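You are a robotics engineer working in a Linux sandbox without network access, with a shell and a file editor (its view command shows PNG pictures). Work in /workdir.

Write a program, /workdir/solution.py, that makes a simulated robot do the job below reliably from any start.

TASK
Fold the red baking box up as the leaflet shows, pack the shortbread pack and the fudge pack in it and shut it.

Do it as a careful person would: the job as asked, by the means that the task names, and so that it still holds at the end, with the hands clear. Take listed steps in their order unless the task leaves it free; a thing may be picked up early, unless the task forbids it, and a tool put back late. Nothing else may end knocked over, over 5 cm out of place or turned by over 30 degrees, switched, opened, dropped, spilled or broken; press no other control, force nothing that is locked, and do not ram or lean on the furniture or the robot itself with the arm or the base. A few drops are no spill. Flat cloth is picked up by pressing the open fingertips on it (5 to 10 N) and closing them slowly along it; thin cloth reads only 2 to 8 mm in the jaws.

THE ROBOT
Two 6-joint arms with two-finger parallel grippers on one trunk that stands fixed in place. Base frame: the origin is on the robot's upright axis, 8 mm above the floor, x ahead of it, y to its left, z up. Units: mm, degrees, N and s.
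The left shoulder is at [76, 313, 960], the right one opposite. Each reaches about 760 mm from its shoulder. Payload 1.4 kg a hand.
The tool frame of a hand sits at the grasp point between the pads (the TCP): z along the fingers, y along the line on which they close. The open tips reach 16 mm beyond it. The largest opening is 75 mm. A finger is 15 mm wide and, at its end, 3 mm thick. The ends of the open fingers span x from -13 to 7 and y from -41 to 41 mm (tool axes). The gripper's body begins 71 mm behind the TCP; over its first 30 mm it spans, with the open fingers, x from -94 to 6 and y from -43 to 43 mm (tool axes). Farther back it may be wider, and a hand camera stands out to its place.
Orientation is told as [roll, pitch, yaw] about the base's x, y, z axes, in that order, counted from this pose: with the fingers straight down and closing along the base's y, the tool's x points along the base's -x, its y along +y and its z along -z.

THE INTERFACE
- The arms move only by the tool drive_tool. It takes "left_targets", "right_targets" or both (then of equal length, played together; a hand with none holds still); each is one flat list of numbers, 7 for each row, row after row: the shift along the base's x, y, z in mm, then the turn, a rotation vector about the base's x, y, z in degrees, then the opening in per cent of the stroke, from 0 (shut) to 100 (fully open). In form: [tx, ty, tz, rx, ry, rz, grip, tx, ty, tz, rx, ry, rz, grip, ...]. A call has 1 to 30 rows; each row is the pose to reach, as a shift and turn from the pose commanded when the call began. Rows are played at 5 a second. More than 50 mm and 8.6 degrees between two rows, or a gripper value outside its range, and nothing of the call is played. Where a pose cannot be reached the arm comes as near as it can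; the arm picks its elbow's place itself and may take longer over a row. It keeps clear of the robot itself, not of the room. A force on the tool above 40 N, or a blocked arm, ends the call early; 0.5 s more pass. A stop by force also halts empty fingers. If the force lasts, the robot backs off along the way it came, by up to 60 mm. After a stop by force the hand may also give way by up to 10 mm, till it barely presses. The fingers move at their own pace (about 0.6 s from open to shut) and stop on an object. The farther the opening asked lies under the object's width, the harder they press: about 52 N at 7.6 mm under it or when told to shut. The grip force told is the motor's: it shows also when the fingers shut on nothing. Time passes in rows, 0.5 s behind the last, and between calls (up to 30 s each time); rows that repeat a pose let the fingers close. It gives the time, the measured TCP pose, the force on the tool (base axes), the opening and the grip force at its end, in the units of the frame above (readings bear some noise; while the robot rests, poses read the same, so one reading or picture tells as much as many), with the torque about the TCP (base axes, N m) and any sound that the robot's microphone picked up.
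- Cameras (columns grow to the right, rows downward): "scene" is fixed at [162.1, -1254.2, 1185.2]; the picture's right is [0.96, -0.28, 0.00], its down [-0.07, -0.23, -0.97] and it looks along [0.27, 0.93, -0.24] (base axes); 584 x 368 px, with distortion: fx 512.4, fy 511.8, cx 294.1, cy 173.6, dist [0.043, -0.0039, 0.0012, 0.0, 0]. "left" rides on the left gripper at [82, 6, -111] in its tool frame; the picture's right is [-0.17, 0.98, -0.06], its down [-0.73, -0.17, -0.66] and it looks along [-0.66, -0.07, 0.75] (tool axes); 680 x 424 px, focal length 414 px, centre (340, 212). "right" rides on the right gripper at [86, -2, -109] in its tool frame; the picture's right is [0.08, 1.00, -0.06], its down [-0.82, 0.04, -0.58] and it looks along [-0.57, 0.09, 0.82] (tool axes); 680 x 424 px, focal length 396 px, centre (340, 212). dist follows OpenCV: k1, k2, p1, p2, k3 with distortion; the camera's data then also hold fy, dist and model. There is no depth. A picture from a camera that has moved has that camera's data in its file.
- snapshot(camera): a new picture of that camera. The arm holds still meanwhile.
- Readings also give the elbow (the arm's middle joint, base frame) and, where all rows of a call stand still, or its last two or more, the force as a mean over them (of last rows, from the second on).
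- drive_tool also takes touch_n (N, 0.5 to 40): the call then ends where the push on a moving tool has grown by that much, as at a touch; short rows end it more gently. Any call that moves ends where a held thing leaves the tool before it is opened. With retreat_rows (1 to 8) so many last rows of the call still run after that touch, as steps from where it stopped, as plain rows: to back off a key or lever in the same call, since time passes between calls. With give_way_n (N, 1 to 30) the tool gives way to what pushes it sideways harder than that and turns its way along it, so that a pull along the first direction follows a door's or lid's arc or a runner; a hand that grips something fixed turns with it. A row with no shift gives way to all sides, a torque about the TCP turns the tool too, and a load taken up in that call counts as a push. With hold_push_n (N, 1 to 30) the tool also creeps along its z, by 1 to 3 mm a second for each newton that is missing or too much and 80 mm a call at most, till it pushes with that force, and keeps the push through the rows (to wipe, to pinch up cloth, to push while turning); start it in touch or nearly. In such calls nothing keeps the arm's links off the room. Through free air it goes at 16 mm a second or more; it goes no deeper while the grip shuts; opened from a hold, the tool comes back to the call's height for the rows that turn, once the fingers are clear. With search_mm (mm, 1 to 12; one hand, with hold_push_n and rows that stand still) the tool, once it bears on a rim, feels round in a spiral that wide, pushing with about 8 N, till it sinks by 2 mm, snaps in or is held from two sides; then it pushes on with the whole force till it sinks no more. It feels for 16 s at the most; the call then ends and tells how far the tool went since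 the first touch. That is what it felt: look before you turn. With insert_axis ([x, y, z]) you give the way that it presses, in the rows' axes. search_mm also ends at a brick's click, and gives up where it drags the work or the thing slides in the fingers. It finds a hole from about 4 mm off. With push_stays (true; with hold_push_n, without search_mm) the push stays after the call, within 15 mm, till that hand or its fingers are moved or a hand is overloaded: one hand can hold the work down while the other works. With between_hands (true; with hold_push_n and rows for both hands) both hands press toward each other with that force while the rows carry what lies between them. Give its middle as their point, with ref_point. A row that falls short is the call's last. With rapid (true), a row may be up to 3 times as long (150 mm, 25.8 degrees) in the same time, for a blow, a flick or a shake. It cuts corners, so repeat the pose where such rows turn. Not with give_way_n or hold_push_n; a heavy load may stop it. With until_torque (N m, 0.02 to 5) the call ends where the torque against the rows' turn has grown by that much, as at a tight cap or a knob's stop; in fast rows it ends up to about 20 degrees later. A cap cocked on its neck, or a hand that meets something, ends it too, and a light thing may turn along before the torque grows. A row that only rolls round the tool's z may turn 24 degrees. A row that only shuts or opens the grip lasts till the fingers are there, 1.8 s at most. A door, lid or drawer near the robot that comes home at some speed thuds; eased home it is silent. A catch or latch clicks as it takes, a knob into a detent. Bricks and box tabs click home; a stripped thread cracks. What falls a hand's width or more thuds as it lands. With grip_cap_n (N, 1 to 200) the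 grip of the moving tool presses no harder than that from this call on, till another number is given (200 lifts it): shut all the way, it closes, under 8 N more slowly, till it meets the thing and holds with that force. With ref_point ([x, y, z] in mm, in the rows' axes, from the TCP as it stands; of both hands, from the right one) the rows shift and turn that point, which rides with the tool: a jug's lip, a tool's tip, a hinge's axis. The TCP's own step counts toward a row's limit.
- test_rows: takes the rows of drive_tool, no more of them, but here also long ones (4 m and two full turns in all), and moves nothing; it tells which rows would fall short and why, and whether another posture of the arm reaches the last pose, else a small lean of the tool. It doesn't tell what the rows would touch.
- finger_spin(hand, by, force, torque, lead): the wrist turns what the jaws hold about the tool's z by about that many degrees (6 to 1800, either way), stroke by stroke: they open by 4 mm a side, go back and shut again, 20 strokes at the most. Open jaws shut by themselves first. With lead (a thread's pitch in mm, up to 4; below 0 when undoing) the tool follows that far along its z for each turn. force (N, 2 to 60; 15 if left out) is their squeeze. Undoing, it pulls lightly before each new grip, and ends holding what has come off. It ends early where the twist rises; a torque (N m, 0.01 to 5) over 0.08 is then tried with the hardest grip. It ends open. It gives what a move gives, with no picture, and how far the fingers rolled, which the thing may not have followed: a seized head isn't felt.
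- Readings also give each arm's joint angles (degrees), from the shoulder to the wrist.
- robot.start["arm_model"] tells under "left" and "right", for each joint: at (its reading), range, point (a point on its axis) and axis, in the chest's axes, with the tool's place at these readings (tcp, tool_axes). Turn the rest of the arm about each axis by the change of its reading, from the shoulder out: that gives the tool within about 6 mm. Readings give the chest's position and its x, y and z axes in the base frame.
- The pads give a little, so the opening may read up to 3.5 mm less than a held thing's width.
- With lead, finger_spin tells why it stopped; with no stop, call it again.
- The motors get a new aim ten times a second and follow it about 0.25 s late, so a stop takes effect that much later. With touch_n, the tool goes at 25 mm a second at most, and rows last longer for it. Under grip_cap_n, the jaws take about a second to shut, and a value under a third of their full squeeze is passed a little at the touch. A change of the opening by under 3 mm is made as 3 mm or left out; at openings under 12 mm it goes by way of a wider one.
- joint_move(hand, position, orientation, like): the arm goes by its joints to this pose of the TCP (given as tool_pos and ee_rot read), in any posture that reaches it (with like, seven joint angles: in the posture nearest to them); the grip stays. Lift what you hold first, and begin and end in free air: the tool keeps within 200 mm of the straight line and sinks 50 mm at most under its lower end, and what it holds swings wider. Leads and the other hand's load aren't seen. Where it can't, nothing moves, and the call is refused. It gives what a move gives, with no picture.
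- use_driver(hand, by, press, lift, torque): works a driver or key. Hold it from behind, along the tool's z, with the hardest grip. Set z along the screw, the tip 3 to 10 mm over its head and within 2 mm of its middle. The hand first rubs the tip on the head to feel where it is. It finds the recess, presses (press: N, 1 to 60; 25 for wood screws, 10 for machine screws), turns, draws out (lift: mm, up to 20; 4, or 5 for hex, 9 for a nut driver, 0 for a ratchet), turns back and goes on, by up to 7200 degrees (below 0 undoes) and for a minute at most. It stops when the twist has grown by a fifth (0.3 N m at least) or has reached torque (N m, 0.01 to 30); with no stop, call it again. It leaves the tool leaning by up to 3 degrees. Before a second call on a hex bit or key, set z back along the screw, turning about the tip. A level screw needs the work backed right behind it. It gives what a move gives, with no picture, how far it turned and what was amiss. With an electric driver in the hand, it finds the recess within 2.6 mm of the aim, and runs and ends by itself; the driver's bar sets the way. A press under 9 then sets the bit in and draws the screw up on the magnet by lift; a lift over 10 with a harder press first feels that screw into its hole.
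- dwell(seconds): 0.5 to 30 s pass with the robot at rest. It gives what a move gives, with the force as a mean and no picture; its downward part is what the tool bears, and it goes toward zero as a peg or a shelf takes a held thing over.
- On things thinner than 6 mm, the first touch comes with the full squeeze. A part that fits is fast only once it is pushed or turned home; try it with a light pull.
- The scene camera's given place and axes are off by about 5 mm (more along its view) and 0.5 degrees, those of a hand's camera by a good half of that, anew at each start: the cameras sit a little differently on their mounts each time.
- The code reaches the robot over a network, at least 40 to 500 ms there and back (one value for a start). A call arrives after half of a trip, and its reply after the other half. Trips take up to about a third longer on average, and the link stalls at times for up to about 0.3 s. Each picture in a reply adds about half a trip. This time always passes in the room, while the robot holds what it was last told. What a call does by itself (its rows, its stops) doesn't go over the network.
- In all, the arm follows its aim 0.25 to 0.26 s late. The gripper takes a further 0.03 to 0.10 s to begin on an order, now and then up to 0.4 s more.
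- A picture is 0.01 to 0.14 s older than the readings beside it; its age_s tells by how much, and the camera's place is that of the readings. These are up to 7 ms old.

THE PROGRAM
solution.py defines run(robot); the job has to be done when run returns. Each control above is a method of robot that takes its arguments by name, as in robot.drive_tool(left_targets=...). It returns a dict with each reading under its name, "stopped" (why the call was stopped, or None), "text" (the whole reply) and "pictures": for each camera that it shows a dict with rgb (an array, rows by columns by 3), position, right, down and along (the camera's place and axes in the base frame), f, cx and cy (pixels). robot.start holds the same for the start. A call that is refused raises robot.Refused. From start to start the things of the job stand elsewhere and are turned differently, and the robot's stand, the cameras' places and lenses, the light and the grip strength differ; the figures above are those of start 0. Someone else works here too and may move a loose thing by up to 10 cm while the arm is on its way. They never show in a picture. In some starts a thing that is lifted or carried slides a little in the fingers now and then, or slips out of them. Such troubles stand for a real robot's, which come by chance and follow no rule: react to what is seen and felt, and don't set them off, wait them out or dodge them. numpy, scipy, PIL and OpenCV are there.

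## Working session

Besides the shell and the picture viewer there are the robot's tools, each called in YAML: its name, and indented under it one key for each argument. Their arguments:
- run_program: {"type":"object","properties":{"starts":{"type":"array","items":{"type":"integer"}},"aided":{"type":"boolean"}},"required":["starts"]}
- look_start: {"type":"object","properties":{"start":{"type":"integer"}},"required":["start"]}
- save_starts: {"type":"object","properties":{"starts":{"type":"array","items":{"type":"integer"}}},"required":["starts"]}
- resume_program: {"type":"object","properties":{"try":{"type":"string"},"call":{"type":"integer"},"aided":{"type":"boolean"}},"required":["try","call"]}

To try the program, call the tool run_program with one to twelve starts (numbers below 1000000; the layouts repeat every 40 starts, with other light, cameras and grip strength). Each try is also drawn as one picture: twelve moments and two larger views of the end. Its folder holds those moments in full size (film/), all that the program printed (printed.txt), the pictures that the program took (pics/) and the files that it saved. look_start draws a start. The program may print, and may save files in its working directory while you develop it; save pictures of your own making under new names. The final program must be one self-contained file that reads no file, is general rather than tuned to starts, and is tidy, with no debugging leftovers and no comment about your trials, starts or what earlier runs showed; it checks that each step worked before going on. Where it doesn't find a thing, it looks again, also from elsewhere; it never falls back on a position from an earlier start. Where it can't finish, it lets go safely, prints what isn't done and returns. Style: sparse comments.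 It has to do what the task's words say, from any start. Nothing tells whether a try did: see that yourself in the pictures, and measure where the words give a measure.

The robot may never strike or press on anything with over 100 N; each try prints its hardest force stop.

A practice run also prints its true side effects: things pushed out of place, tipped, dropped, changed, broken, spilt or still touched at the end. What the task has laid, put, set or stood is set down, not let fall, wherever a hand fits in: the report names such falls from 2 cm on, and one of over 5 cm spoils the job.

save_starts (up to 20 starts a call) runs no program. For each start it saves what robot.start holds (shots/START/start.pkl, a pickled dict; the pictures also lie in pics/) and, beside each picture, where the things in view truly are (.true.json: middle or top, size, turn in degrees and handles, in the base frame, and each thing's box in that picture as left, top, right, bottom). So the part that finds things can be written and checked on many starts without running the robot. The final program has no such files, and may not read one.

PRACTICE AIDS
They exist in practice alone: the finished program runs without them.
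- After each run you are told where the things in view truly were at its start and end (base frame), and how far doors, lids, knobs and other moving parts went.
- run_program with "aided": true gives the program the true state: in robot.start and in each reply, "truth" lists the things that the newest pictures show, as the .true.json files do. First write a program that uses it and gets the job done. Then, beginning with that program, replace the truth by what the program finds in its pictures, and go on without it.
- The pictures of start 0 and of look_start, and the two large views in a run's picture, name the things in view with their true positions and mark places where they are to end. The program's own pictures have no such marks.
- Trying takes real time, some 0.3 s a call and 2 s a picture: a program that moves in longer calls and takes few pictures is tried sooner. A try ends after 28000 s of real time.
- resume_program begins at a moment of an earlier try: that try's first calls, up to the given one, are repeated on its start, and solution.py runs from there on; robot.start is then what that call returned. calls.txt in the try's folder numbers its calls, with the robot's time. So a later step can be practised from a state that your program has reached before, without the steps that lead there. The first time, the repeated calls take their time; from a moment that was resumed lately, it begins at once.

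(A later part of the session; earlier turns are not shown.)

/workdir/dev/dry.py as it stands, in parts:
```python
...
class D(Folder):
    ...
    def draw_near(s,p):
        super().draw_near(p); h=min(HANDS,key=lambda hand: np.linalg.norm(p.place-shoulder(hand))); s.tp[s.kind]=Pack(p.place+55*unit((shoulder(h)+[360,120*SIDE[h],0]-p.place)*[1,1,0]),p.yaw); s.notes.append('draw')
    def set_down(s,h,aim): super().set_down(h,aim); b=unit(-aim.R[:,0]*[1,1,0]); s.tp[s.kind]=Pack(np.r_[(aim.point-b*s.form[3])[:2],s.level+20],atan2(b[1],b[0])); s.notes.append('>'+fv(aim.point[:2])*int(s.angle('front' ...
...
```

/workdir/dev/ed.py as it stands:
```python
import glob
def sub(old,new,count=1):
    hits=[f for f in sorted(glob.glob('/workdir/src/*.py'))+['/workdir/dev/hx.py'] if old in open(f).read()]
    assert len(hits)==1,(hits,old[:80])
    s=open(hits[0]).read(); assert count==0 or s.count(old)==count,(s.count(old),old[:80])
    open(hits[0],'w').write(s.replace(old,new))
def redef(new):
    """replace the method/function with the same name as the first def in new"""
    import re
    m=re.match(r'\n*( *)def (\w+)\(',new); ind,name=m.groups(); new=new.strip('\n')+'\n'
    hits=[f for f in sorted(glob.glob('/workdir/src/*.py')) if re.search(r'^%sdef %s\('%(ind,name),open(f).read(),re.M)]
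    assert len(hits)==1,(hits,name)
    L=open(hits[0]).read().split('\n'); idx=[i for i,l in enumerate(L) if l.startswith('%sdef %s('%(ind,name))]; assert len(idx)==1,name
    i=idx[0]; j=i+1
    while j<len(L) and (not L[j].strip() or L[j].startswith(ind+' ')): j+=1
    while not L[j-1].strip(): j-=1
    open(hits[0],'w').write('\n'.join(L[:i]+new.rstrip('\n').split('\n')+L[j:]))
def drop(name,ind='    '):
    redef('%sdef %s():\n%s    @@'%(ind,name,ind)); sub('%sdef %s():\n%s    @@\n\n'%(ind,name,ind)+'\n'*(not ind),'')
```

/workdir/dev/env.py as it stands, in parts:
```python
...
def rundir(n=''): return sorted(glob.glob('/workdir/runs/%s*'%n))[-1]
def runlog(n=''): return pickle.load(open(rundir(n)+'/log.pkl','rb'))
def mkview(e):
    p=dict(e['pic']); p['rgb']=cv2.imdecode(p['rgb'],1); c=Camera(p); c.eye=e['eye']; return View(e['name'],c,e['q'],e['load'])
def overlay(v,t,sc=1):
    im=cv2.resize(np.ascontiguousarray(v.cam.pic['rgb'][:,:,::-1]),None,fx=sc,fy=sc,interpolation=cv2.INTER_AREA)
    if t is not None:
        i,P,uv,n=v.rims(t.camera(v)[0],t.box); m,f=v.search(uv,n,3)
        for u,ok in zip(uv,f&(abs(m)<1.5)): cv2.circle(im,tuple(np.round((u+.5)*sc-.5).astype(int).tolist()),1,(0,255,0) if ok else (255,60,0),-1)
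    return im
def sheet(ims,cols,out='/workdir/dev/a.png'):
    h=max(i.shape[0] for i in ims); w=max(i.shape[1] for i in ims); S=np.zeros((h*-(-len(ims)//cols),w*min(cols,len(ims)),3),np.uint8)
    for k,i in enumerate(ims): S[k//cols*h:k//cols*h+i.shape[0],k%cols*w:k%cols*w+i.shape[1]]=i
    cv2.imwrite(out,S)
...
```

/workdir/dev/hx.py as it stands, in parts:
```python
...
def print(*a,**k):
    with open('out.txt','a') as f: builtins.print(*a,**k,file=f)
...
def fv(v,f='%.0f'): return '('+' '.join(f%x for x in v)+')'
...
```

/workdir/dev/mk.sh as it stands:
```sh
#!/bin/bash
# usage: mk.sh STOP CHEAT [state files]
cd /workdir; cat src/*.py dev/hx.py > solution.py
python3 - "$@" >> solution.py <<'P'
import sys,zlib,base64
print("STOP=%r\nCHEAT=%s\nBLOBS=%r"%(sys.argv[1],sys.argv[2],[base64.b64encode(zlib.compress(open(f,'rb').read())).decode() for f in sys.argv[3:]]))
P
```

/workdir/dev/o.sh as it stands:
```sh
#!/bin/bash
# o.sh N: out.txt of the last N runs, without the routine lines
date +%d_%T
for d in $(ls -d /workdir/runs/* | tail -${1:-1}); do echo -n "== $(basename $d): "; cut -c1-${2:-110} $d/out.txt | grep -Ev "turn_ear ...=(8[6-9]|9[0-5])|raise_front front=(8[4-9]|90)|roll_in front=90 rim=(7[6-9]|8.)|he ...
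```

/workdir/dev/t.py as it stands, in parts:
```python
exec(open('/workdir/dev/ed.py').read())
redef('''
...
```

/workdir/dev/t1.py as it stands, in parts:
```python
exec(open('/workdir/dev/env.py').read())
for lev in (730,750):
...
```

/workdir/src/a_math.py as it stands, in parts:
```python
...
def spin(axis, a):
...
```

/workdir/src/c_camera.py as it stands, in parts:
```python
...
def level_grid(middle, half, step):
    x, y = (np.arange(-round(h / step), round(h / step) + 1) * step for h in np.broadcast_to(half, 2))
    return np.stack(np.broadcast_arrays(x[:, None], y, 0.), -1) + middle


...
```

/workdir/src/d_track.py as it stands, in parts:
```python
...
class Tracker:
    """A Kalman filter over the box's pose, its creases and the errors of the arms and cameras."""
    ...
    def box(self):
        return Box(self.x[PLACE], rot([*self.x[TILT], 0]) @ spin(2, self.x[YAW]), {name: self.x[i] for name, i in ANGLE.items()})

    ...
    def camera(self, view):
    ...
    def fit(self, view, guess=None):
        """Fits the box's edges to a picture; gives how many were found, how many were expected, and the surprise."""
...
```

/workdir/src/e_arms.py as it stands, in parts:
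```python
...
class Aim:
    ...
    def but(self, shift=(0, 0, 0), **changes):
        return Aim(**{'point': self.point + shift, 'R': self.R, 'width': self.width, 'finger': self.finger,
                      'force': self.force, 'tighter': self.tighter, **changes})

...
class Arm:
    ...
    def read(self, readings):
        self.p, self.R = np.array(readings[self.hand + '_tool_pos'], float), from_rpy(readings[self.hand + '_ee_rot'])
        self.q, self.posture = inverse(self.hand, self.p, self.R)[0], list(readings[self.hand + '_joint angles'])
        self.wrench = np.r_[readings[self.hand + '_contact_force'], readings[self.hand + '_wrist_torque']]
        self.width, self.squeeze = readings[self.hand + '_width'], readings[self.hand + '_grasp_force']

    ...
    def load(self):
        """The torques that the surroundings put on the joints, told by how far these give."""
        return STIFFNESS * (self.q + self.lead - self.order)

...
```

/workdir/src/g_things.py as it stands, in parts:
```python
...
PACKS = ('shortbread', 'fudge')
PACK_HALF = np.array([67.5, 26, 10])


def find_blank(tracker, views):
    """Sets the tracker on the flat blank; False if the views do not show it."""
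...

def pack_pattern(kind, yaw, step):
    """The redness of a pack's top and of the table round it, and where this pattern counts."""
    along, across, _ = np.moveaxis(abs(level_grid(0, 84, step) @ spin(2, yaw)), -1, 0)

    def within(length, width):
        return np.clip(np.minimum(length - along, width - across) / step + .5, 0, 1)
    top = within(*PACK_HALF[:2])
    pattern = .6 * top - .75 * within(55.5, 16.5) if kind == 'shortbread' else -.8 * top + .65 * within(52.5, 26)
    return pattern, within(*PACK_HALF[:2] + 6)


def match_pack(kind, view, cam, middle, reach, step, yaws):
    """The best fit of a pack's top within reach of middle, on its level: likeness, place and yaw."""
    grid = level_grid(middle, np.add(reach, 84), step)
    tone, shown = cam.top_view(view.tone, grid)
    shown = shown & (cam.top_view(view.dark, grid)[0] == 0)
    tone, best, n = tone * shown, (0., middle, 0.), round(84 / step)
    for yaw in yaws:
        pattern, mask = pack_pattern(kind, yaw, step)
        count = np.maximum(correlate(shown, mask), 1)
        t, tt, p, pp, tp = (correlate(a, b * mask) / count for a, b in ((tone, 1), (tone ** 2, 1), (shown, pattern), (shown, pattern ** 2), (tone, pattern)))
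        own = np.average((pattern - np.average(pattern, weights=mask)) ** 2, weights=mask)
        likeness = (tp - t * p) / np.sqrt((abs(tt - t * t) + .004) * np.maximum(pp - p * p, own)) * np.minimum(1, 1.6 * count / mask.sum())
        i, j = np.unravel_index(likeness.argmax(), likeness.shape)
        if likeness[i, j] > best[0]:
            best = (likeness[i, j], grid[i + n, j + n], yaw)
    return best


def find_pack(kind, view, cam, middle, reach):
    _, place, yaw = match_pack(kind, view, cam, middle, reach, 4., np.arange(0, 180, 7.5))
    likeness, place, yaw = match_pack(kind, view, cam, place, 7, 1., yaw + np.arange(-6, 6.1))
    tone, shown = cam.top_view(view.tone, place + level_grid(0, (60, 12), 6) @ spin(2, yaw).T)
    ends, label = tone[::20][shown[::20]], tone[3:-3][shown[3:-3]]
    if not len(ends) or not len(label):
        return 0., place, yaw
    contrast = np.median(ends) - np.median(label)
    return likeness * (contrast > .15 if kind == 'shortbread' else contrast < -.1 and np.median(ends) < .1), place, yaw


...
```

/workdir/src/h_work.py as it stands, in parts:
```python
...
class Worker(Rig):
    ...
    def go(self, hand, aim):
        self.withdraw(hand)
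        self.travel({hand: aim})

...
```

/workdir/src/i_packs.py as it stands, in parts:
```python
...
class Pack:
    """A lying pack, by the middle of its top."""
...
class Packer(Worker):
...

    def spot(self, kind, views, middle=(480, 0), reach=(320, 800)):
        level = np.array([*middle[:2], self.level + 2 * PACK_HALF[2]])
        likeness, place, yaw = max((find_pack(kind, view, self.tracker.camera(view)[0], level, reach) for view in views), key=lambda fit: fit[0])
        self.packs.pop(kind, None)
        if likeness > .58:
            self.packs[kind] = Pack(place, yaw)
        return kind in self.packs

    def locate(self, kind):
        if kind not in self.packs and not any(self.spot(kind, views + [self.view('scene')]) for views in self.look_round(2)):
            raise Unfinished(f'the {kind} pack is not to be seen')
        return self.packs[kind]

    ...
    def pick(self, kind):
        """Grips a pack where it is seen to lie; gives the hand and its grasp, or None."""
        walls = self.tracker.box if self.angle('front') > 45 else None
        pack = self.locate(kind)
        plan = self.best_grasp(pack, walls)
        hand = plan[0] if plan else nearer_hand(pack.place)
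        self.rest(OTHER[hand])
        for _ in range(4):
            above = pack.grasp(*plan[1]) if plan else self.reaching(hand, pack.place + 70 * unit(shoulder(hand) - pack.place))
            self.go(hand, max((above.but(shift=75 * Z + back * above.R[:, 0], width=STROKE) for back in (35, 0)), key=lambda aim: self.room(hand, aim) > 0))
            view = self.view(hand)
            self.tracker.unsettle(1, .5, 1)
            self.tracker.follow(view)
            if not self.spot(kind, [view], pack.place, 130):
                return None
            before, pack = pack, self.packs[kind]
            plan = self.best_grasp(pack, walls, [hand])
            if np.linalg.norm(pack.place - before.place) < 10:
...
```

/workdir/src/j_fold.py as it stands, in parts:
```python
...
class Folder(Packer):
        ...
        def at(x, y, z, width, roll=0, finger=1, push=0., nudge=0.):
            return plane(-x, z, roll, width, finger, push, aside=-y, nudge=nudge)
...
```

View /workdir/dev/a.png

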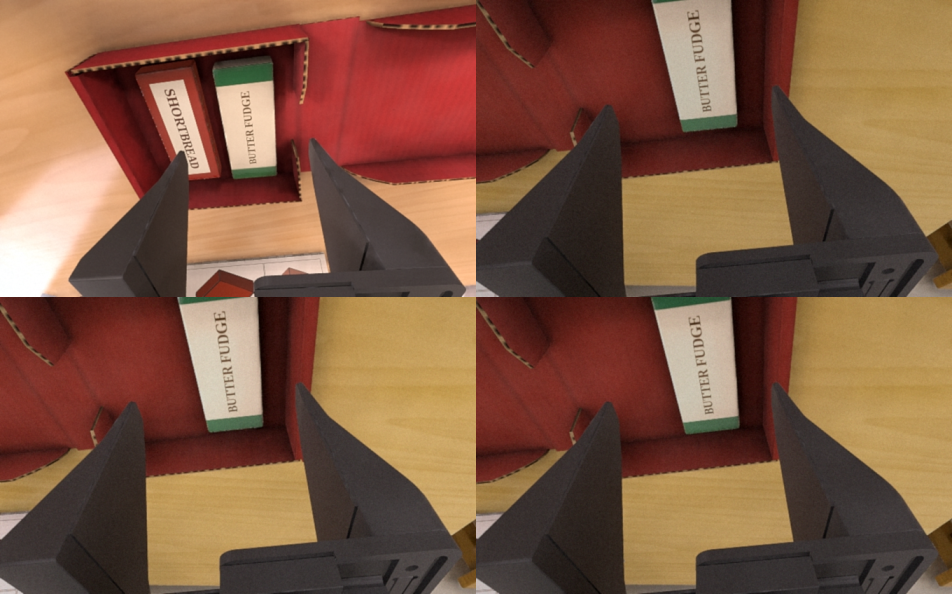

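```bash
cd /workdir && export OMP_NUM_THREADS=1 && sed -n '/^class View/,/def rims/p' src/c_camera.py && cat > dev/t2.py <<'E'
exec(open('/workdir/dev/env.py').read())
import glob
ims=[]; PP=pack_pattern
def pat(g):
    def f(kind,yaw,step):
        along, across, _ = np.moveaxis(abs(level_grid(0, 84, step) @ spin(2, yaw)), -1, 0)
        top=np.clip(np.minimum(67.5 - along, 26 - across) / step + .5, 0, 1)
        p,m=PP(kind,yaw,step); return p+g*(1-top),m
    return f
for d in sorted(glob.glob('/workdir/runs/079*')+glob.glob('/workdir/runs/080*')):
    L=pickle.load(open(d+'/log.pkl','rb')); out=[]
    for i,e in enumerate(L):
        if 'post' in e and (e['arms'][e['name']][2]>70 and e['by'].startswith('pack_in') or i==len(L)-1):
            t=Tracker(); t.x=e['post']; v=mkview(e); cam=t.camera(v)[0]
            for k in PACKS:
                tr=e['truth'][k+' pack']; b=e['truth']['box']
                inb=np.linalg.norm(np.subtract(tr['centre'],b['centre'])[:2])<70
                ls=[]
                for g in (0,.7):
                    pack_pattern=pat(g); ls.append(find_pack(k,v,cam,t.box.at(0,0,21),70)[0])
                if inb or max(ls)>.3: out.append('%s%.0f/%.0f'%(('_' if i==len(L)-1 else '' if inb else '!')+k[0],100*ls[0],100*ls[1]))
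            if i==len(L)-1 and d[-2:] in('75','78'): ims.append(overlay(v,None,.6))
            if i==68 and d[-2:]=='78': ims+= [cv2.resize(np.dstack([np.clip(a,0,255).astype(np.uint8)]*3),None,fx=.6,fy=.6) for a in (v.tone*100+128,v.dark*255)]
    print(d[-2:],*out)
sheet(ims,2)
E
python3 dev/t2.py
```

```text
class View:
    """A picture prepared for finding the red card."""

    def __init__(self, name, cam, q=None, load=0.):
        self.name, self.cam, self.q, self.load = name, cam, q, load
        rgb = cv2.GaussianBlur(cam.pic['rgb'].astype(np.float32), (0, 0), .7)
        self.light = np.log(rgb + 8)
        self.tone = self.light[..., 0] - self.light[..., 1]
        self.red = rgb[..., 0] - 1.35 * rgb[..., 1]
        grey = (self.tone < .3) & (self.light[..., 1] - self.light[..., 2] < .3) & (self.tone > -.15) & (rgb.max(2) < 135)
        self.dark = cv2.morphologyEx(grey.astype(np.uint8), cv2.MORPH_OPEN, np.ones((9, 9), np.uint8))
        self.hidden = cv2.dilate(self.dark, np.ones((13, 13), np.uint8))
        wood = np.median(np.r_[self.tone[(self.hidden == 0) & (self.tone < .6)], .3])
        self.card = np.clip((self.tone - np.clip(wood + .26, .45, .65)) / .1, -1, 1) * (self.hidden == 0)

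    def open_edges(self, cam, box):
        """The edge samples, their places and normals in the picture, and which of them can be seen."""
        points, out, face = box.edges(cam.eye)
        uv, n = cam.normals(points, np.cross(face, out), out)
        ok = cam.sees(points) & (box.first_hit(cam.eye, points - out) > .995) & (sample(self.hidden, uv, 0) == 0)
        return points, face, uv, n, ok

    def rims(self, cam, box):
61 !s33/47 f84/92 s79/84 f76/85 _s38/38 _f0/0
62 !s40/49 f81/89 s73/84 f71/83 _s38/46 _f0/0
63 s72/87 s71/91 f75/93 _s37/50 _f0/0
64 s78/84 !f48/0 s74/91 f84/93 _s40/40 _f0/0
65 !s0/49 f75/91 s65/91 f68/82 _s37/38 _f0/0
66 !s40/0 f77/93 s70/89 f73/83 _s37/44 _f0/0
67 s64/93 !f51/0 s57/94 f75/92 _s40/44 _f0/0
68 !s0/48 f78/93 s74/86 f71/83 _s40/40 _f0/0
69 !s35/0 f75/93 s71/89 f69/83 _s39/39 _f0/0
70 !s38/0 f79/93 s72/88 f75/86 _s38/35 _f0/0
71 s75/89 !f51/35 s67/94 f80/93 _s40/45 _f0/0
72 !s34/49 f81/92 s78/83 f74/86 _s38/42 _f0/0
73 s65/89 s66/92 f75/90 _s0/45 _f0/0
74 !s34/48 f82/93 s74/84 f73/86 _s37/43 _f0/0
75 !s0/48 f79/90 s78/84 f75/85 _s39/41 _f48/36
76 s68/92 s63/93 f77/93 _s39/42 _f0/0
77
78 !s42/62 f49/82 !s40/61 f0/82 !s37/57 f51/84 s68/90 f70/85 _s0/43 _f0/0
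79 s76/88 !f49/40 s71/92 f76/91 _s37/42 _f0/0
80 !s35/50 f78/93 s74/87 f73/85 _s38/43 _f0/0
```

View /workdir/dev/a.png

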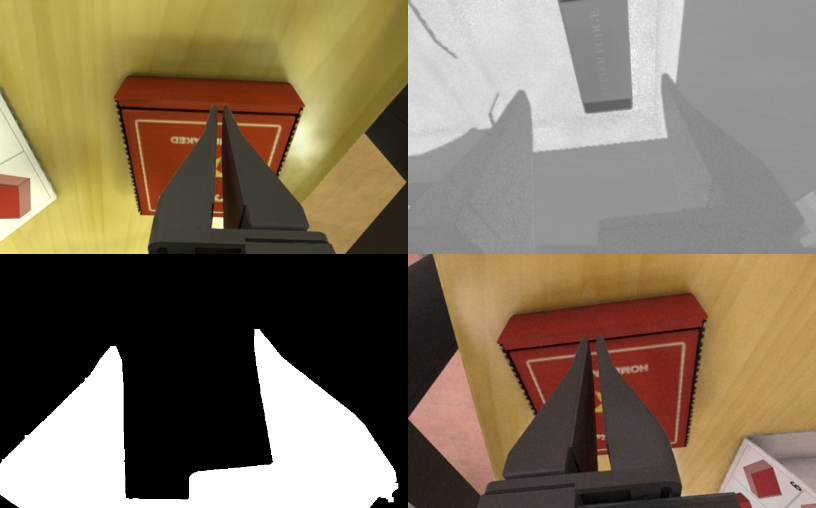

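```bash
cd /workdir && export OMP_NUM_THREADS=1 && cat > dev/e1.py <<'E'
exec(open('/workdir/dev/ed.py').read())
sub("PACK_HALF = np.array([67.5, 26, 10])\n","PACK_HALF = np.array([67.5, 26, 10])\n# The redness of the table and of the card, and the likeness that tells a pack on each.\nGROUNDS = ((0., .58), (.7, .72))\n")
sub('''def pack_pattern(kind, yaw, step):
    """The redness of a pack's top and of the table round it''','''def pack_pattern(kind, ground, yaw, step):
    """The redness of a pack's top and of the ground round it''')
sub("    return pattern, within(","    return pattern + ground * (1 - top), within(")
sub("def match_pack(kind, view,","def match_pack(kind, ground, view,")
sub("pack_pattern(kind, yaw, step)\n","pack_pattern(kind, ground, yaw, step)\n")
sub("def find_pack(kind, view,","def find_pack(kind, ground, view,")
sub("= match_pack(kind, view,","= match_pack(kind, ground, view,",2)
redef('''
    def spot(self, kind, views, middle=(480, 0), reach=(320, 800)):
        level = np.array([*middle[:2], self.level + 2 * PACK_HALF[2]])
        self.packs.pop(kind, None)
        for ground, enough in GROUNDS:
            fits = [find_pack(kind, ground, view, self.tracker.camera(view)[0], level, reach) for view in views]
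            likeness, place, yaw = max(fits, key=lambda fit: fit[0])
            if likeness > enough:
                self.packs[kind] = Pack(place, yaw)
                return True
        return False
''')
E
python3 dev/e1.py; sed -i 's/p.place+55\*unit/p.place+70*unit/' dev/dry.py; python3 dev/dry.py arr "[14,24,34,32,37,0]"; dev/mk.sh fold_sides 0
```

```text
14 slide[(0,-60),(0,250)] draw fNone f(r,0,-10,0) >(460 -400) f(r,0,0,0) > s(l,28,-5,0) >
24 slide[(0,-60),(0,250)] draw sNone s(r,0,-5,0) >(420 -400) s(r,0,0,0) > f(l,20,0,0) >
34 s(l,0,0,0) >(540 440) slide[(0,-60),(0,250)] f(r,35,5,0) >(640 -200) f(r,28,0,0) > s(l,0,0,0) >
32 slide[(0,-60),(0,250)] f(r,35,0,-15) >(605 -220) f(r,20,0,0) > s(l,0,0,0) >
37 f(r,20,0,0) >(280 -580) slide[(0,-115),(0,250)] draw sNone s(l,-18,5,0) >(480 440) s(l,0,0,0) > f(r,0,0,0) >
0 f(r,35,5,-15) >(605 -280) slide[(0,-60),(0,250)] s(l,0,0,0) >(580 200) f(r,20,0,0) > s(l,0,0,0) >
attempt:309 j4 34:-3 
attempt:309 order 34:-3 
attempt:310 j4 34:1 
pick:166 j3 37:-7 
pick:166 order 37:-3 
pick:183 j3 37:-5 
pick:183 order 37:-3 
rest:75 j4 37:2 
rest:75 j3 0:-3 
rest:75 order 0:-3 
rest:76 j4 0:1 
```

run_program:
  starts: [77,54,64]
  aided: true

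```text
start 77: the program ran to its end; ended at 144 s after 84 calls; force stops 0; side effects: none; picture: runs/081_start77/film.png
truly, at the start (base frame, mm): red baking box middle [498.0, -283.0, 740.0], turned -179.0 degrees; shortbread pack middle [693.0, 124.0, 749.0], turned 48.0 degrees; red baking box inside top [498.0, -285.0, 742.0], turned -179.0 degrees; fudge pack middle [419.0, -684.0, 749.0], turned 137.0 degrees; red baking box right side middle [387.0, -285.0, 740.0], turned to 0.0 degrees (shut 90.0, open 0.0); red baking box right back ear middle [389.0, -400.0, 740.0], turned to 0.0 degrees (shut 90.0, open 0.0); red baking box right front ear middle [386.0, -168.0, 740.0], turned to -0.0 degrees (shut 90.0, open 0.0); red baking box right lid wing middle [401.0, -514.0, 740.0], turned to 0.0 degrees (shut 90.0, open 0.0); red baking box back wall middle [500.0, -399.0, 740.0], turned to -0.0 degrees (shut 90.0, open 0.0); red baking box front wall middle [496.0, -168.0, 740.0], turned to -0.0 degrees (shut 90.0, open 0.0); red baking box wall top middle [496.0, -140.0, 740.0], turned to -0.0 degrees (shut 90.0, open 0.0); red baking box inner wall middle [496.0, -113.0, 740.0], turned to 0.0 degrees (shut 90.0, open 0.0); red baking box lid middle [501.0, -510.0, 740.0], turned to 0.0 degrees (shut 90.0, open 0.0); red baking box left side middle [609.0, -282.0, 740.0], turned to 0.0 degrees (shut 90.0, open 0.0)
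truly, at the end (base frame, mm): red baking box middle [406.0, 35.0, 740.0], turned 180.0 degrees; shortbread pack middle [647.0, 199.0, 749.0], turned -1.0 degrees; red baking box inside top [406.0, 33.0, 742.0], turned 180.0 degrees; fudge pack middle [281.0, -618.0, 749.0], turned 89.0 degrees; red baking box left front ear middle [517.0, 152.0, 740.0], turned to 0.0 degrees (shut 90.0, open 0.0); red baking box left side middle [516.0, 34.0, 740.0], turned to 0.0 degrees (shut 90.0, open 0.0); red baking box inner wall middle [407.0, 205.0, 740.0], turned to 0.1 degrees (shut 90.0, open 0.0); red baking box wall top middle [406.0, 178.0, 740.0], turned to -0.1 degrees (shut 90.0, open 0.0); red baking box front wall middle [406.0, 151.0, 740.0], turned to 0.0 degrees (shut 90.0, open 0.0); red baking box lid flap middle [404.0, -297.0, 740.0], turned to 0.1 degrees (shut 90.0, open 0.0); red baking box right lid wing middle [304.0, -194.0, 740.0], turned to 0.1 degrees (shut 90.0, open 0.0); red baking box left back ear middle [516.0, -81.0, 740.0], turned to 0.0 degrees (shut 90.0, open 0.0); red baking box lid middle [405.0, -191.0, 740.0], turned to 0.0 degrees (shut 90.0, open 0.0); red baking box left lid wing middle [506.0, -195.0, 740.0], turned to 0.1 degrees (shut 90.0, open 0.0); red baking box right front ear middle [296.0, 153.0, 740.0], turned to 0.0 degrees (shut 90.0, open 0.0); red baking box back wall middle [405.0, -81.0, 740.0], turned to -0.0 degrees (shut 90.0, open 0.0)
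truly, parts that move: red baking box right side turns from 90 (shut) to 0 (open) degrees: 0 at the start, 0 to 0 on the way, 0 at the end; red baking box right back ear turns from 90 (shut) to 0 (open) degrees: 0 at the start, 0 to 0 on the way, 0 at the end; red baking box right front ear turns from 90 (shut) to 0 (open) degrees: -0 at the start, -0 to -0 on the way, 0 at the end; red baking box right lid wing turns from 90 (shut) to 0 (open) degrees: 0 at the start, 0 to 0.1 on the way, 0.1 at the end; red baking box back wall turns from 90 (shut) to 0 (open) degrees: -0 at the start, -0 to 0.1 on the way, -0 at the end; red baking box front wall turns from 90 (shut) to 0 (open) degrees: -0 at the start, -0 to -0 on the way, 0 at the end; red baking box wall top turns from 90 (shut) to 0 (open) degrees: -0 at the start, -0.1 to 0.1 on the way, -0.1 at the end; red baking box inner wall turns from 90 (shut) to 0 (open) degrees: 0 at the start, 0 to 0.1 on the way, 0.1 at the end

start 54: the program ran to its end; ended at 139 s after 81 calls; force stops 0; side effects: none; picture: runs/081_start54/film.png
truly, at the start (base frame, mm): red baking box middle [506.0, -7.0, 746.0], turned 24.0 degrees; shortbread pack middle [651.0, 366.0, 755.0], turned -142.0 degrees; red baking box inside top [505.0, -6.0, 748.0], turned 24.0 degrees; fudge pack middle [674.0, -435.0, 755.0], turned -89.0 degrees; red baking box lid flap middle [371.0, 296.0, 746.0], turned to 0.0 degrees (shut 90.0, open 0.0); red baking box lid middle [414.0, 199.0, 746.0], turned to 0.0 degrees (shut 90.0, open 0.0); red baking box left lid wing middle [320.0, 161.0, 746.0], turned to 0.0 degrees (shut 90.0, open 0.0); red baking box right lid wing middle [504.0, 243.0, 746.0], turned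 to 0.0 degrees (shut 90.0, open 0.0); red baking box left front ear middle [452.0, -160.0, 746.0], turned to -0.0 degrees (shut 90.0, open 0.0)
truly, at the end (base frame, mm): red baking box middle [405.0, -23.0, 747.0], turned 2.0 degrees; shortbread pack middle [651.0, 366.0, 755.0], turned -142.0 degrees; red baking box inside top [405.0, -21.0, 748.0], turned 2.0 degrees; fudge pack middle [466.0, -392.0, 755.0], turned -179.0 degrees; red baking box inner wall middle [411.0, -193.0, 747.0], turned to 0.0 degrees (shut 90.0, open 0.0); red baking box lid flap middle [395.0, 309.0, 747.0], turned to 0.0 degrees (shut 90.0, open 0.0); red baking box wall top middle [410.0, -166.0, 747.0], turned to 0.0 degrees (shut 90.0, open 0.0); red baking box right front ear middle [520.0, -137.0, 747.0], turned to 0.0 degrees (shut 90.0, open 0.0); red baking box front wall middle [409.0, -139.0, 747.0], turned to 0.0 degrees (shut 90.0, open 0.0); red baking box lid middle [398.0, 203.0, 746.0], turned to 0.0 degrees (shut 90.0, open 0.0); red baking box left front ear middle [299.0, -144.0, 747.0], turned to 0.0 degrees (shut 90.0, open 0.0); red baking box left lid wing middle [297.0, 203.0, 747.0], turned to 0.1 degrees (shut 90.0, open 0.0); red baking box right lid wing middle [499.0, 210.0, 747.0], turned to 0.1 degrees (shut 90.0, open 0.0); red baking box right side middle [516.0, -19.0, 747.0], turned to 0.0 degrees (shut 90.0, open 0.0); red baking box back wall middle [402.0, 93.0, 747.0], turned to -0.0 degrees (shut 90.0, open 0.0); red baking box left back ear middle [291.0, 89.0, 747.0], turned to 0.0 degrees (shut 90.0, open 0.0)
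truly, parts that move: red baking box lid flap turns from 90 (shut) to 0 (open) degrees: 0 at the start, 0 to 0 on the way, 0 at the end; red baking box lid turns from 90 (shut) to 0 (open) degrees: 0 at the start, 0 to 0 on the way, 0 at the end; red baking box left lid wing turns from 90 (shut) to 0 (open) degrees: 0 at the start, 0 to 0.1 on the way, 0.1 at the end; red baking box right lid wing turns from 90 (shut) to 0 (open) degrees: 0 at the start, 0 to 0.1 on the way, 0.1 at the end; red baking box left front ear turns from 90 (shut) to 0 (open) degrees: -0 at the start, -0 to -0 on the way, 0 at the end; red baking box back wall turns from 90 (shut) to 0 (open) degrees: -0 at the start, -0 to -0 on the way, -0 at the end; red baking box left side turns from 90 (shut) to 0 (open) degrees: 0 at the start, 0 to 0.1 on the way, 0.1 at the end; red baking box left back ear turns from 90 (shut) to 0 (open) degrees: 0 at the start, 0 to 0 on the way, 0 at the end

start 64: the program ran to its end; ended at 123 s after 68 calls; force stops 0; side effects: none; picture: runs/081_start64/film.png
truly, at the start (base frame, mm): red baking box middle [490.0, -20.0, 750.0], turned 32.0 degrees; shortbread pack middle [656.0, -270.0, 759.0], turned -82.0 degrees; red baking box inside top [489.0, -19.0, 752.0], turned 32.0 degrees; fudge pack middle [554.0, 484.0, 759.0], turned -164.0 degrees; red baking box lid middle [371.0, 172.0, 750.0], turned to -0.0 degrees (shut 90.0, open 0.0); red baking box lid flap middle [315.0, 262.0, 750.0], turned to 0.0 degrees (shut 90.0, open 0.0); red baking box left lid wing middle [283.0, 122.0, 750.0], turned to 0.0 degrees (shut 90.0, open 0.0); red baking box right lid wing middle [454.0, 228.0, 750.0], turned to 0.0 degrees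 (shut 90.0, open 0.0); red baking box back wall middle [429.0, 78.0, 750.0], turned to -0.0 degrees (shut 90.0, open 0.0); red baking box left back ear middle [335.0, 19.0, 750.0], turned to 0.0 degrees (shut 90.0, open 0.0); red baking box right back ear middle [523.0, 136.0, 750.0], turned to 0.0 degrees (shut 90.0, open 0.0); red baking box left side middle [396.0, -79.0, 750.0], turned to 0.0 degrees (shut 90.0, open 0.0); red baking box right side middle [584.0, 38.0, 750.0], turned to 0.0 degrees (shut 90.0, open 0.0); red baking box left front ear middle [458.0, -178.0, 750.0], turned to -0.0 degrees (shut 90.0, open 0.0); red baking box front wall middle [551.0, -119.0, 750.0], turned to -0.0 degrees (shut 90.0, open 0.0); red baking box right front ear middle [646.0, -62.0, 750.0], turned to -0.0 degrees (shut 90.0, open 0.0)
truly, at the end (base frame, mm): red baking box middle [392.0, -30.0, 750.0], turned 2.0 degrees; shortbread pack middle [424.0, -403.0, 759.0], turned -180.0 degrees; red baking box inside top [392.0, -28.0, 752.0], turned 2.0 degrees; fudge pack middle [554.0, 484.0, 759.0], turned -164.0 degrees; red baking box inner wall middle [397.0, -200.0, 750.0], turned to -0.0 degrees (shut 90.0, open 0.0); red baking box lid flap middle [381.0, 302.0, 750.0], turned to 0.0 degrees (shut 90.0, open 0.0); red baking box wall top middle [396.0, -173.0, 750.0], turned to -0.0 degrees (shut 90.0, open 0.0); red baking box front wall middle [396.0, -146.0, 750.0], turned to 0.0 degrees (shut 90.0, open 0.0); red baking box right front ear middle [506.0, -144.0, 750.0], turned to 0.0 degrees (shut 90.0, open 0.0); red baking box left front ear middle [285.0, -151.0, 750.0], turned to 0.0 degrees (shut 90.0, open 0.0); red baking box lid middle [384.0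, 196.0, 750.0], turned to 0.0 degrees (shut 90.0, open 0.0); red baking box left lid wing middle [284.0, 196.0, 750.0], turned to 0.1 degrees (shut 90.0, open 0.0); red baking box right lid wing middle [485.0, 203.0, 750.0], turned to 0.1 degrees (shut 90.0, open 0.0); red baking box right side middle [502.0, -26.0, 750.0], turned to 0.0 degrees (shut 90.0, open 0.0); red baking box back wall middle [388.0, 86.0, 750.0], turned to -0.0 degrees (shut 90.0, open 0.0); red baking box left side middle [281.0, -33.0, 750.0], turned to 0.0 degrees (shut 90.0, open 0.0)
truly, parts that move: red baking box lid turns from 90 (shut) to 0 (open) degrees: -0 at the start, -0 to -0 on the way, 0 at the end; red baking box lid flap turns from 90 (shut) to 0 (open) degrees: 0 at the start, 0 to 0 on the way, 0 at the end; red baking box left lid wing turns from 90 (shut) to 0 (open) degrees: 0 at the start, 0 to 0.1 on the way, 0.1 at the end; red baking box right lid wing turns from 90 (shut) to 0 (open) degrees: 0 at the start, 0 to 0.1 on the way, 0.1 at the end; red baking box back wall turns from 90 (shut) to 0 (open) degrees: -0 at the start, -0 to -0 on the way, -0 at the end; red baking box left back ear turns from 90 (shut) to 0 (open) degrees: 0 at the start, 0 to 0 on the way, 0 at the end; red baking box right back ear turns from 90 (shut) to 0 (open) degrees: 0 at the start, 0 to 0 on the way, 0 at the end; red baking box left side turns from 90 (shut) to 0 (open) degrees: 0 at the start, 0 to 0 on the way, 0 at the end
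```

```bash
cd /workdir && dev/o.sh 3; for d in $(ls -d runs/* | tail -3); do grep -E "draw_near:|spot#" $d/trace.txt | cut -c1-130; done
```

```text
04_20:17:06
== 081_start54: edge 326 7 box (495 -15 752 23) off(13 3 -6 1)|18 slide (-101 -15 -23)(18 -3 8)|32 slide (-10 11 -8)(10 7 2)|46 spot#19 fudge pick:1198 NONE (674 -435 755)|42 pick fudge None|55 draw_near |52 pick fudge None|END t=139 calls=81 pics=28|
== 081_start64: edge 300 5 box (482 -18 752 32) off(6 -6 -2 0)|18 slide (-103 -11 -32)(27 -5 8)|32 slide (-21 4 -8)(12 0 2)|46 draw_near |42 pick shortbread None|END t=122 calls=68 pics=23|
== 081_start77: edge 326 -10 box (491 -281 743 -179) off(-7 2 -3 0)|34 slide (-92 311 -2)(-14 37 0)|49 slide (-7 39 0)(-6 -5 0)|62 draw_near |59 pick shortbread None|END t=144 calls=84 pics=25|
14 spot#10 shortbread survey:1126 (-8 -10 -0) (651 366 755)
14 spot#10 fudge survey:1126 (-14 -9 0) (674 -435 755)
>> 46 spot#19 fudge pick:1198 NONE (674 -435 755)
52 spot#22 fudge locate:1145 (-11 -6 0) (674 -435 755)
55 spot#23 fudge pick:1198 (-11 -6 0) (674 -435 755)
58 draw_near:1181 r (221 -416 15) e(-1 -0 -4) r(-0 1 0) F(-2 0 -3) |7 w0/36 
62 spot#24 fudge pick:1198 (-12 -6 0) (597 -423 755)
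65 spot#25 fudge pick:1198 (0 -8 -0) (597 -423 755)
67 spot#26 fudge pick:1198 (6 -7 -0) (597 -423 755)
81 spot#27 fudge clear_away:1275 (-10 -5 0) (466 -392 755)
14 spot#10 shortbread survey:1126 (-8 5 0) (656 -270 759)
14 spot#10 fudge survey:1126 (-9 3 0) (554 484 759)
46 spot#19 shortbread pick:1198 (-2 1 0) (656 -270 759)
48 draw_near:1181 r (231 -265 14) e(-2 2 -4) r(-0 0 1) F(-1 -1 -3) |5 w0/42 
52 spot#20 shortbread pick:1198 (-5 6 0) (590 -314 759)
55 spot#21 shortbread pick:1198 (-5 3 0) (590 -314 759)
68 spot#22 shortbread clear_away:1275 (-4 5 0) (424 -403 759)
14 spot#10 shortbread survey:1126 (-12 -1 1) (693 124 749)
14 spot#10 fudge survey:1126 (-7 1 1) (419 -684 749)
17 spot#11 fudge pick:1198 (-2 0 1) (419 -684 749)
30 spot#12 fudge clear_away:1275 (-2 0 0) (281 -618 749)
62 spot#21 shortbread pick:1198 (-9 2 1) (693 124 749)
65 draw_near:1181 l (-261 -114 16) e(2 2 -3) r(-0 -1 -0) F(1 -1 -3) |4 w0/38 
69 spot#22 shortbread pick:1198 (-8 -3 0) (639 179 749)
71 spot#23 shortbread pick:1198 (-6 -4 0) (639 179 749)
84 spot#24 shortbread clear_away:1275 (-5 0 1) (647 199 749)
```

```bash
cd /workdir && export OMP_NUM_THREADS=1 && cat > dev/t2.py <<'E'
exec(open('/workdir/dev/env.py').read())
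L=runlog('081_start54'); ims=[]
for i in (19,23):
    e=L[i]; ims.append(overlay(mkview(e),None,.6)); print(e['name'],fv(e['eye']),fv(e['pic']['along'],'%.2f'))
sheet(ims,2)
E
python3 dev/t2.py
```

```text
right (645 -263 854) (0.10 -0.92 -0.39)
right (453 -392 909) (0.90 -0.21 -0.39)
```

View /workdir/dev/a.png

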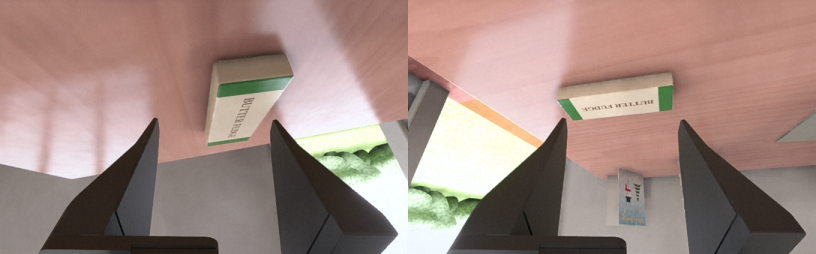

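```bash
cd /workdir && export OMP_NUM_THREADS=1 && cat > dev/e1.py <<'E'
exec(open('/workdir/dev/ed.py').read())
sub("""            self.go(hand, max((above.but(shift=75 * Z + back""","""            rise = 75 + 125 * max(-above.R[2, 0], 0)
            self.go(hand, max((above.but(shift=rise * Z + back""")
E
python3 dev/e1.py;  python3 dev/dry.py arr "range(40)" | tail -25; dev/mk.sh none 0
```

```text
attempt:310 order 2:-4 7:-3 13:-3 16:-3 19:-4 20:-6 21:-4 28:-4 +2
set_down:212 j3 3:-2 16:-5 19:-2 21:-2 31:-2 
set_down:212 order 3:-3 16:-3 19:-3 20:-4 21:-3 31:-3 
rest:75 j4 3:-3 4:-3 17:-3 31:-4 37:2 
rest:76 order 3:-4 4:-4 31:-4 
slide:256 trunk 4:34 25:22 26:32 27:32 28:46 
slide:257 trunk 4:32 25:20 26:30 27:29 28:44 39:51 
slide:264 trunk 4:35 25:34 26:51 27:36 
set_down:212 j4 4:2 20:-3 
attempt:311 j4 7:3 13:2 20:-6 21:-4 28:3 34:1 35:3 
look_round:83 j4 9:3 
attempt:310 j3 13:-3 16:-7 19:-2 21:-2 35:-2 
carry:202 j3 16:-2 19:-7 
carry:202 order 16:-3 19:-3 
set_down:209 j3 16:-2 
set_down:209 order 16:-3 
attempt:311 j3 16:-2 19:-2 
attempt:311 order 16:-3 19:-3 20:-6 21:-4 
pick:167 trunk 25:37 27:35 
pick:184 trunk 25:44 27:41 
pick:185 trunk 25:52 27:41 
pick:187 trunk 25:51 27:40 
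close_on:177 trunk 25:51 27:40 
carry:200 trunk 25:51 27:40 
carry:202 trunk 27:47 
```

run_program:
  starts: [81,82,83,84,85,86,87,88,89,90,91,92]
  aided: true

```text
start 81: the program ran to its end; ended at 886 s after 507 calls; force stops 0; side effects: none; picture: runs/082_start81/film.png
truly, at the start (base frame, mm): red baking box middle [484.0, -137.0, 750.0], turned 38.0 degrees; shortbread pack middle [569.0, -476.0, 758.0], turned 171.0 degrees; red baking box inside top [483.0, -136.0, 751.0], turned 38.0 degrees; fudge pack middle [666.0, 241.0, 758.0], turned -141.0 degrees; red baking box lid flap middle [279.0, 125.0, 750.0], turned to 0.0 degrees (shut 90.0, open 0.0); red baking box right lid wing middle [422.0, 106.0, 750.0], turned to 0.0 degrees (shut 90.0, open 0.0); red baking box left front ear middle [469.0, -298.0, 750.0], turned to -0.0 degrees (shut 90.0, open 0.0); red baking box lid middle [344.0, 41.0, 750.0], turned to -0.0 degrees (shut 90.0, open 0.0); red baking box left side middle [397.0, -205.0, 750.0], turned to 0.0 degrees (shut 90.0, open 0.0)
truly, at the end (base frame, mm): red baking box middle [384.0, -23.0, 750.0], turned 2.0 degrees; shortbread pack middle [376.0, -56.0, 761.0], turned -177.0 degrees; red baking box inside top [384.0, -21.0, 751.0], turned 2.0 degrees; fudge pack middle [383.0, 18.0, 761.0], turned -179.0 degrees; red baking box wall top middle [387.0, -112.0, 798.0], turned to 90.4 degrees (shut 90.0, open 0.0); red baking box front wall middle [387.0, -115.0, 774.0], turned to 89.4 degrees (shut 90.0, open 0.0); red baking box inner wall middle [387.0, -108.0, 774.0], turned to 88.7 degrees (shut 90.0, open 0.0); red baking box lid flap middle [387.0, -103.0, 778.0], turned to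 86.9 degrees (shut 90.0, open 0.0); red baking box right front ear middle [444.0, -110.0, 774.0], turned to 89.6 degrees (shut 90.0, open 0.0); red baking box back wall middle [381.0, 70.0, 774.0], turned to 87.4 degrees (shut 90.0, open 0.0); red baking box right back ear middle [441.0, 67.0, 774.0], turned to 89.4 degrees (shut 90.0, open 0.0); red baking box lid middle [384.0, -16.0, 798.0], turned to 92.7 degrees (shut 90.0, open 0.0); red baking box left side middle [297.0, -26.0, 774.0], turned to 89.5 degrees (shut 90.0, open 0.0)
truly, parts that move: red baking box lid flap turns from 90 (shut) to 0 (open) degrees: 0 at the start, 0 to 112.6 on the way, 86.9 at the end; red baking box right lid wing turns from 90 (shut) to 0 (open) degrees: 0 at the start, 0 to 172 on the way, 92.7 at the end; red baking box left front ear turns from 90 (shut) to 0 (open) degrees: -0 at the start, -78.7 to 170.8 on the way, 89.6 at the end; red baking box lid turns from 90 (shut) to 0 (open) degrees: -0 at the start, -1.7 to 92.7 on the way, 92.7 at the end; red baking box left side turns from 90 (shut) to 0 (open) degrees: 0 at the start, 0 to 161.3 on the way, 89.5 at the end; red baking box left back ear turns from 90 (shut) to 0 (open) degrees: 0 at the start, -78.6 to 171.7 on the way, 89.4 at the end; red baking box back wall turns from 90 (shut) to 0 (open) degrees: -0 at the start, -0 to 90.5 on the way, 87.4 at the end; red baking box front wall turns from 90 (shut) to 0 (open) degrees: -0 at the start, -0.1 to 90.5 on the way, 89.4 at the end

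start 82: the program ran to its end; ended at 841 s after 481 calls; force stops 0; side effects: none; picture: runs/082_start82/film.png
truly, at the start (base frame, mm): red baking box middle [414.0, -124.0, 745.0], turned -31.0 degrees; shortbread pack middle [388.0, 254.0, 753.0], turned -111.0 degrees; red baking box inside top [414.0, -122.0, 746.0], turned -31.0 degrees; fudge pack middle [435.0, -493.0, 753.0], turned 148.0 degrees; red baking box wall top middle [341.0, -247.0, 745.0], turned to -0.0 degrees (shut 90.0, open 0.0); red baking box inner wall middle [327.0, -270.0, 745.0], turned to 0.0 degrees (shut 90.0, open 0.0); red baking box front wall middle [355.0, -224.0, 745.0], turned to -0.0 degrees (shut 90.0, open 0.0); red baking box left front ear middle [259.0, -169.0, 745.0], turned to -0.0 degrees (shut 90.0, open 0.0); red baking box right front ear middle [449.0, -281.0, 745.0], turned to -0.0 degrees (shut 90.0, open 0.0); red baking box left side middle [318.0, -68.0, 745.0], turned to 0.0 degrees (shut 90.0, open 0.0); red baking box right side middle [509.0, -180.0, 745.0], turned to 0.0 degrees (shut 90.0, open 0.0); red baking box back wall middle [473.0, -24.0, 745.0], turned to -0.0 degrees (shut 90.0, open 0.0); red baking box left lid wing middle [444.0, 125.0, 745.0], turned to 0.0 degrees (shut 90.0, open 0.0); red baking box left back ear middle [377.0, 31.0, 745.0], turned to 0.0 degrees (shut 90.0, open 0.0); red baking box right back ear middle [567.0, -81.0, 745.0], turned to 0.0 degrees (shut 90.0, open 0.0); leaflet middle [700.0, -186.0, 876.0], turned -116.0 degrees
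truly, at the end (base frame, mm): red baking box middle [378.0, -28.0, 745.0], turned -2.0 degrees; shortbread pack middle [380.0, 10.0, 756.0], turned 178.0 degrees; fudge pack middle [372.0, -59.0, 756.0], turned 179.0 degrees; red baking box wall top middle [375.0, -117.0, 793.0], turned to 89.5 degrees (shut 90.0, open 0.0); red baking box front wall middle [375.0, -120.0, 769.0], turned to 89.4 degrees (shut 90.0, open 0.0); red baking box inner wall middle [375.0, -113.0, 769.0], turned to 89.7 degrees (shut 90.0, open 0.0); red baking box lid flap middle [376.0, -109.0, 773.0], turned to 88.7 degrees (shut 90.0, open 0.0); red baking box right front ear middle [433.0, -118.0, 769.0], turned to 89.6 degrees (shut 90.0, open 0.0); red baking box back wall middle [381.0, 64.0, 769.0], turned to 89.0 degrees (shut 90.0, open 0.0); red baking box right back ear middle [440.0, 59.0, 769.0], turned to 89.5 degrees (shut 90.0, open 0.0); red baking box lid middle [378.0, -22.0, 793.0], turned to 91.3 degrees (shut 90.0, open 0.0); leaflet middle [700.0, -186.0, 876.0], turned -116.0 degrees; red baking box left side middle [291.0, -26.0, 769.0], turned to 89.2 degrees (shut 90.0, open 0.0); red baking box right lid wing middle [458.0, -28.0, 774.0], turned to 95.0 degrees (shut 90.0, open 0.0); red baking box right side middle [465.0, -31.0, 769.0], turned to 89.2 degrees (shut 90.0, open 0.0)
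truly, parts that move: red baking box wall top turns from 90 (shut) to 0 (open) degrees: -0 at the start, -0 to 97.4 on the way, 89.5 at the end; red baking box inner wall turns from 90 (shut) to 0 (open) degrees: 0 at the start, 0 to 107.6 on the way, 89.7 at the end; red baking box front wall turns from 90 (shut) to 0 (open) degrees: -0 at the start, -0.1 to 90.5 on the way, 89.4 at the end; red baking box left front ear turns from 90 (shut) to 0 (open) degrees: -0 at the start, -67.5 to 172 on the way, 89.6 at the end; red baking box right front ear turns from 90 (shut) to 0 (open) degrees: -0 at the start, -32.9 to 170.1 on the way, 89.6 at the end; red baking box left side turns from 90 (shut) to 0 (open) degrees: 0 at the start, 0 to 158.8 on the way, 89.2 at the end; red baking box right side turns from 90 (shut) to 0 (open) degrees: 0 at the start, 0 to 149 on the way, 89.2 at the end; red baking box back wall turns from 90 (shut) to 0 (open) degrees: -0 at the start, -0 to 90.5 on the way, 89 at the end

start 83: the program ran to its end; ended at 925 s after 514 calls; force stops 0; side effects: none; picture: runs/082_start83/film.png
truly, at the start (base frame, mm): red baking box middle [457.0, 4.0, 742.0], turned 158.0 degrees; shortbread pack middle [310.0, 280.0, 751.0], turned -104.0 degrees; red baking box inside top [457.0, 2.0, 744.0], turned 158.0 degrees; fudge pack middle [486.0, -479.0, 751.0], turned -43.0 degrees; red baking box right side middle [354.0, 44.0, 742.0], turned to 0.0 degrees (shut 90.0, open 0.0); red baking box right front ear middle [398.0, 153.0, 742.0], turned to -0.0 degrees (shut 90.0, open 0.0); red baking box right back ear middle [312.0, -63.0, 742.0], turned to 0.0 degrees (shut 90.0, open 0.0); red baking box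 front wall middle [500.0, 111.0, 742.0], turned to -0.0 degrees (shut 90.0, open 0.0); red baking box wall top middle [510.0, 137.0, 742.0], turned to -0.0 degrees (shut 90.0, open 0.0); red baking box inner wall middle [520.0, 162.0, 742.0], turned to 0.0 degrees (shut 90.0, open 0.0); red baking box back wall middle [415.0, -104.0, 742.0], turned to -0.0 degrees (shut 90.0, open 0.0); red baking box lid flap middle [335.0, -305.0, 742.0], turned to 0.0 degrees (shut 90.0, open 0.0); red baking box left side middle [560.0, -37.0, 742.0], turned to 0.0 degrees (shut 90.0, open 0.0); red baking box right lid wing middle [279.0, -173.0, 742.0], turned to 0.0 degrees (shut 90.0, open 0.0); red baking box left front ear middle [603.0, 72.0, 742.0], turned to -0.0 degrees (shut 90.0, open 0.0); red baking box lid middle [374.0, -207.0, 742.0], turned to 0.0 degrees (shut 90.0, open 0.0)
truly, at the end (base frame, mm): red baking box wall top middle [400.0, 116.0, 790.0], turned to 89.7 degrees (shut 90.0, open 0.0); red baking box front wall middle [400.0, 119.0, 766.0], turned to 89.4 degrees (shut 90.0, open 0.0); red baking box inner wall middle [399.0, 112.0, 766.0], turned to 89.4 degrees (shut 90.0, open 0.0); red baking box lid flap middle [399.0, 107.0, 769.0], turned to 86.9 degrees (shut 90.0, open 0.0); red baking box back wall middle [393.0, -65.0, 766.0], turned to 87.6 degrees (shut 90.0, open 0.0); red baking box lid middle [396.0, 20.0, 790.0], turned to 92.7 degrees (shut 90.0, open 0.0); red baking box right side middle [310.0, 30.0, 766.0], turned to 89.2 degrees (shut 90.0, open 0.0)
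truly, parts that move: red baking box right side turns from 90 (shut) to 0 (open) degrees: 0 at the start, 0 to 160.3 on the way, 89.2 at the end; red baking box right front ear turns from 90 (shut) to 0 (open) degrees: -0 at the start, -72.3 to 171.8 on the way, 89.6 at the end; red baking box right back ear turns from 90 (shut) to 0 (open) degrees: 0 at the start, -72.3 to 170.7 on the way, 89.4 at the end; red baking box front wall turns from 90 (shut) to 0 (open) degrees: -0 at the start, -0.1 to 90.5 on the way, 89.4 at the end; red baking box wall top turns from 90 (shut) to 0 (open) degrees: -0 at the start, -0 to 97.7 on the way, 89.7 at the end; red baking box inner wall turns from 90 (shut) to 0 (open) degrees: 0 at the start, 0 to 109.8 on the way, 89.4 at the end; red baking box back wall turns from 90 (shut) to 0 (open) degrees: -0 at the start, -0 to 90.5 on the way, 87.6 at the end; red baking box lid flap turns from 90 (shut) to 0 (open) degrees: 0 at the start, 0 to 112 on the way, 86.9 at the end

start 84: the program ran to its end; ended at 1067 s after 522 calls; force stops 0; side effects: none; picture: runs/082_start84/film.png
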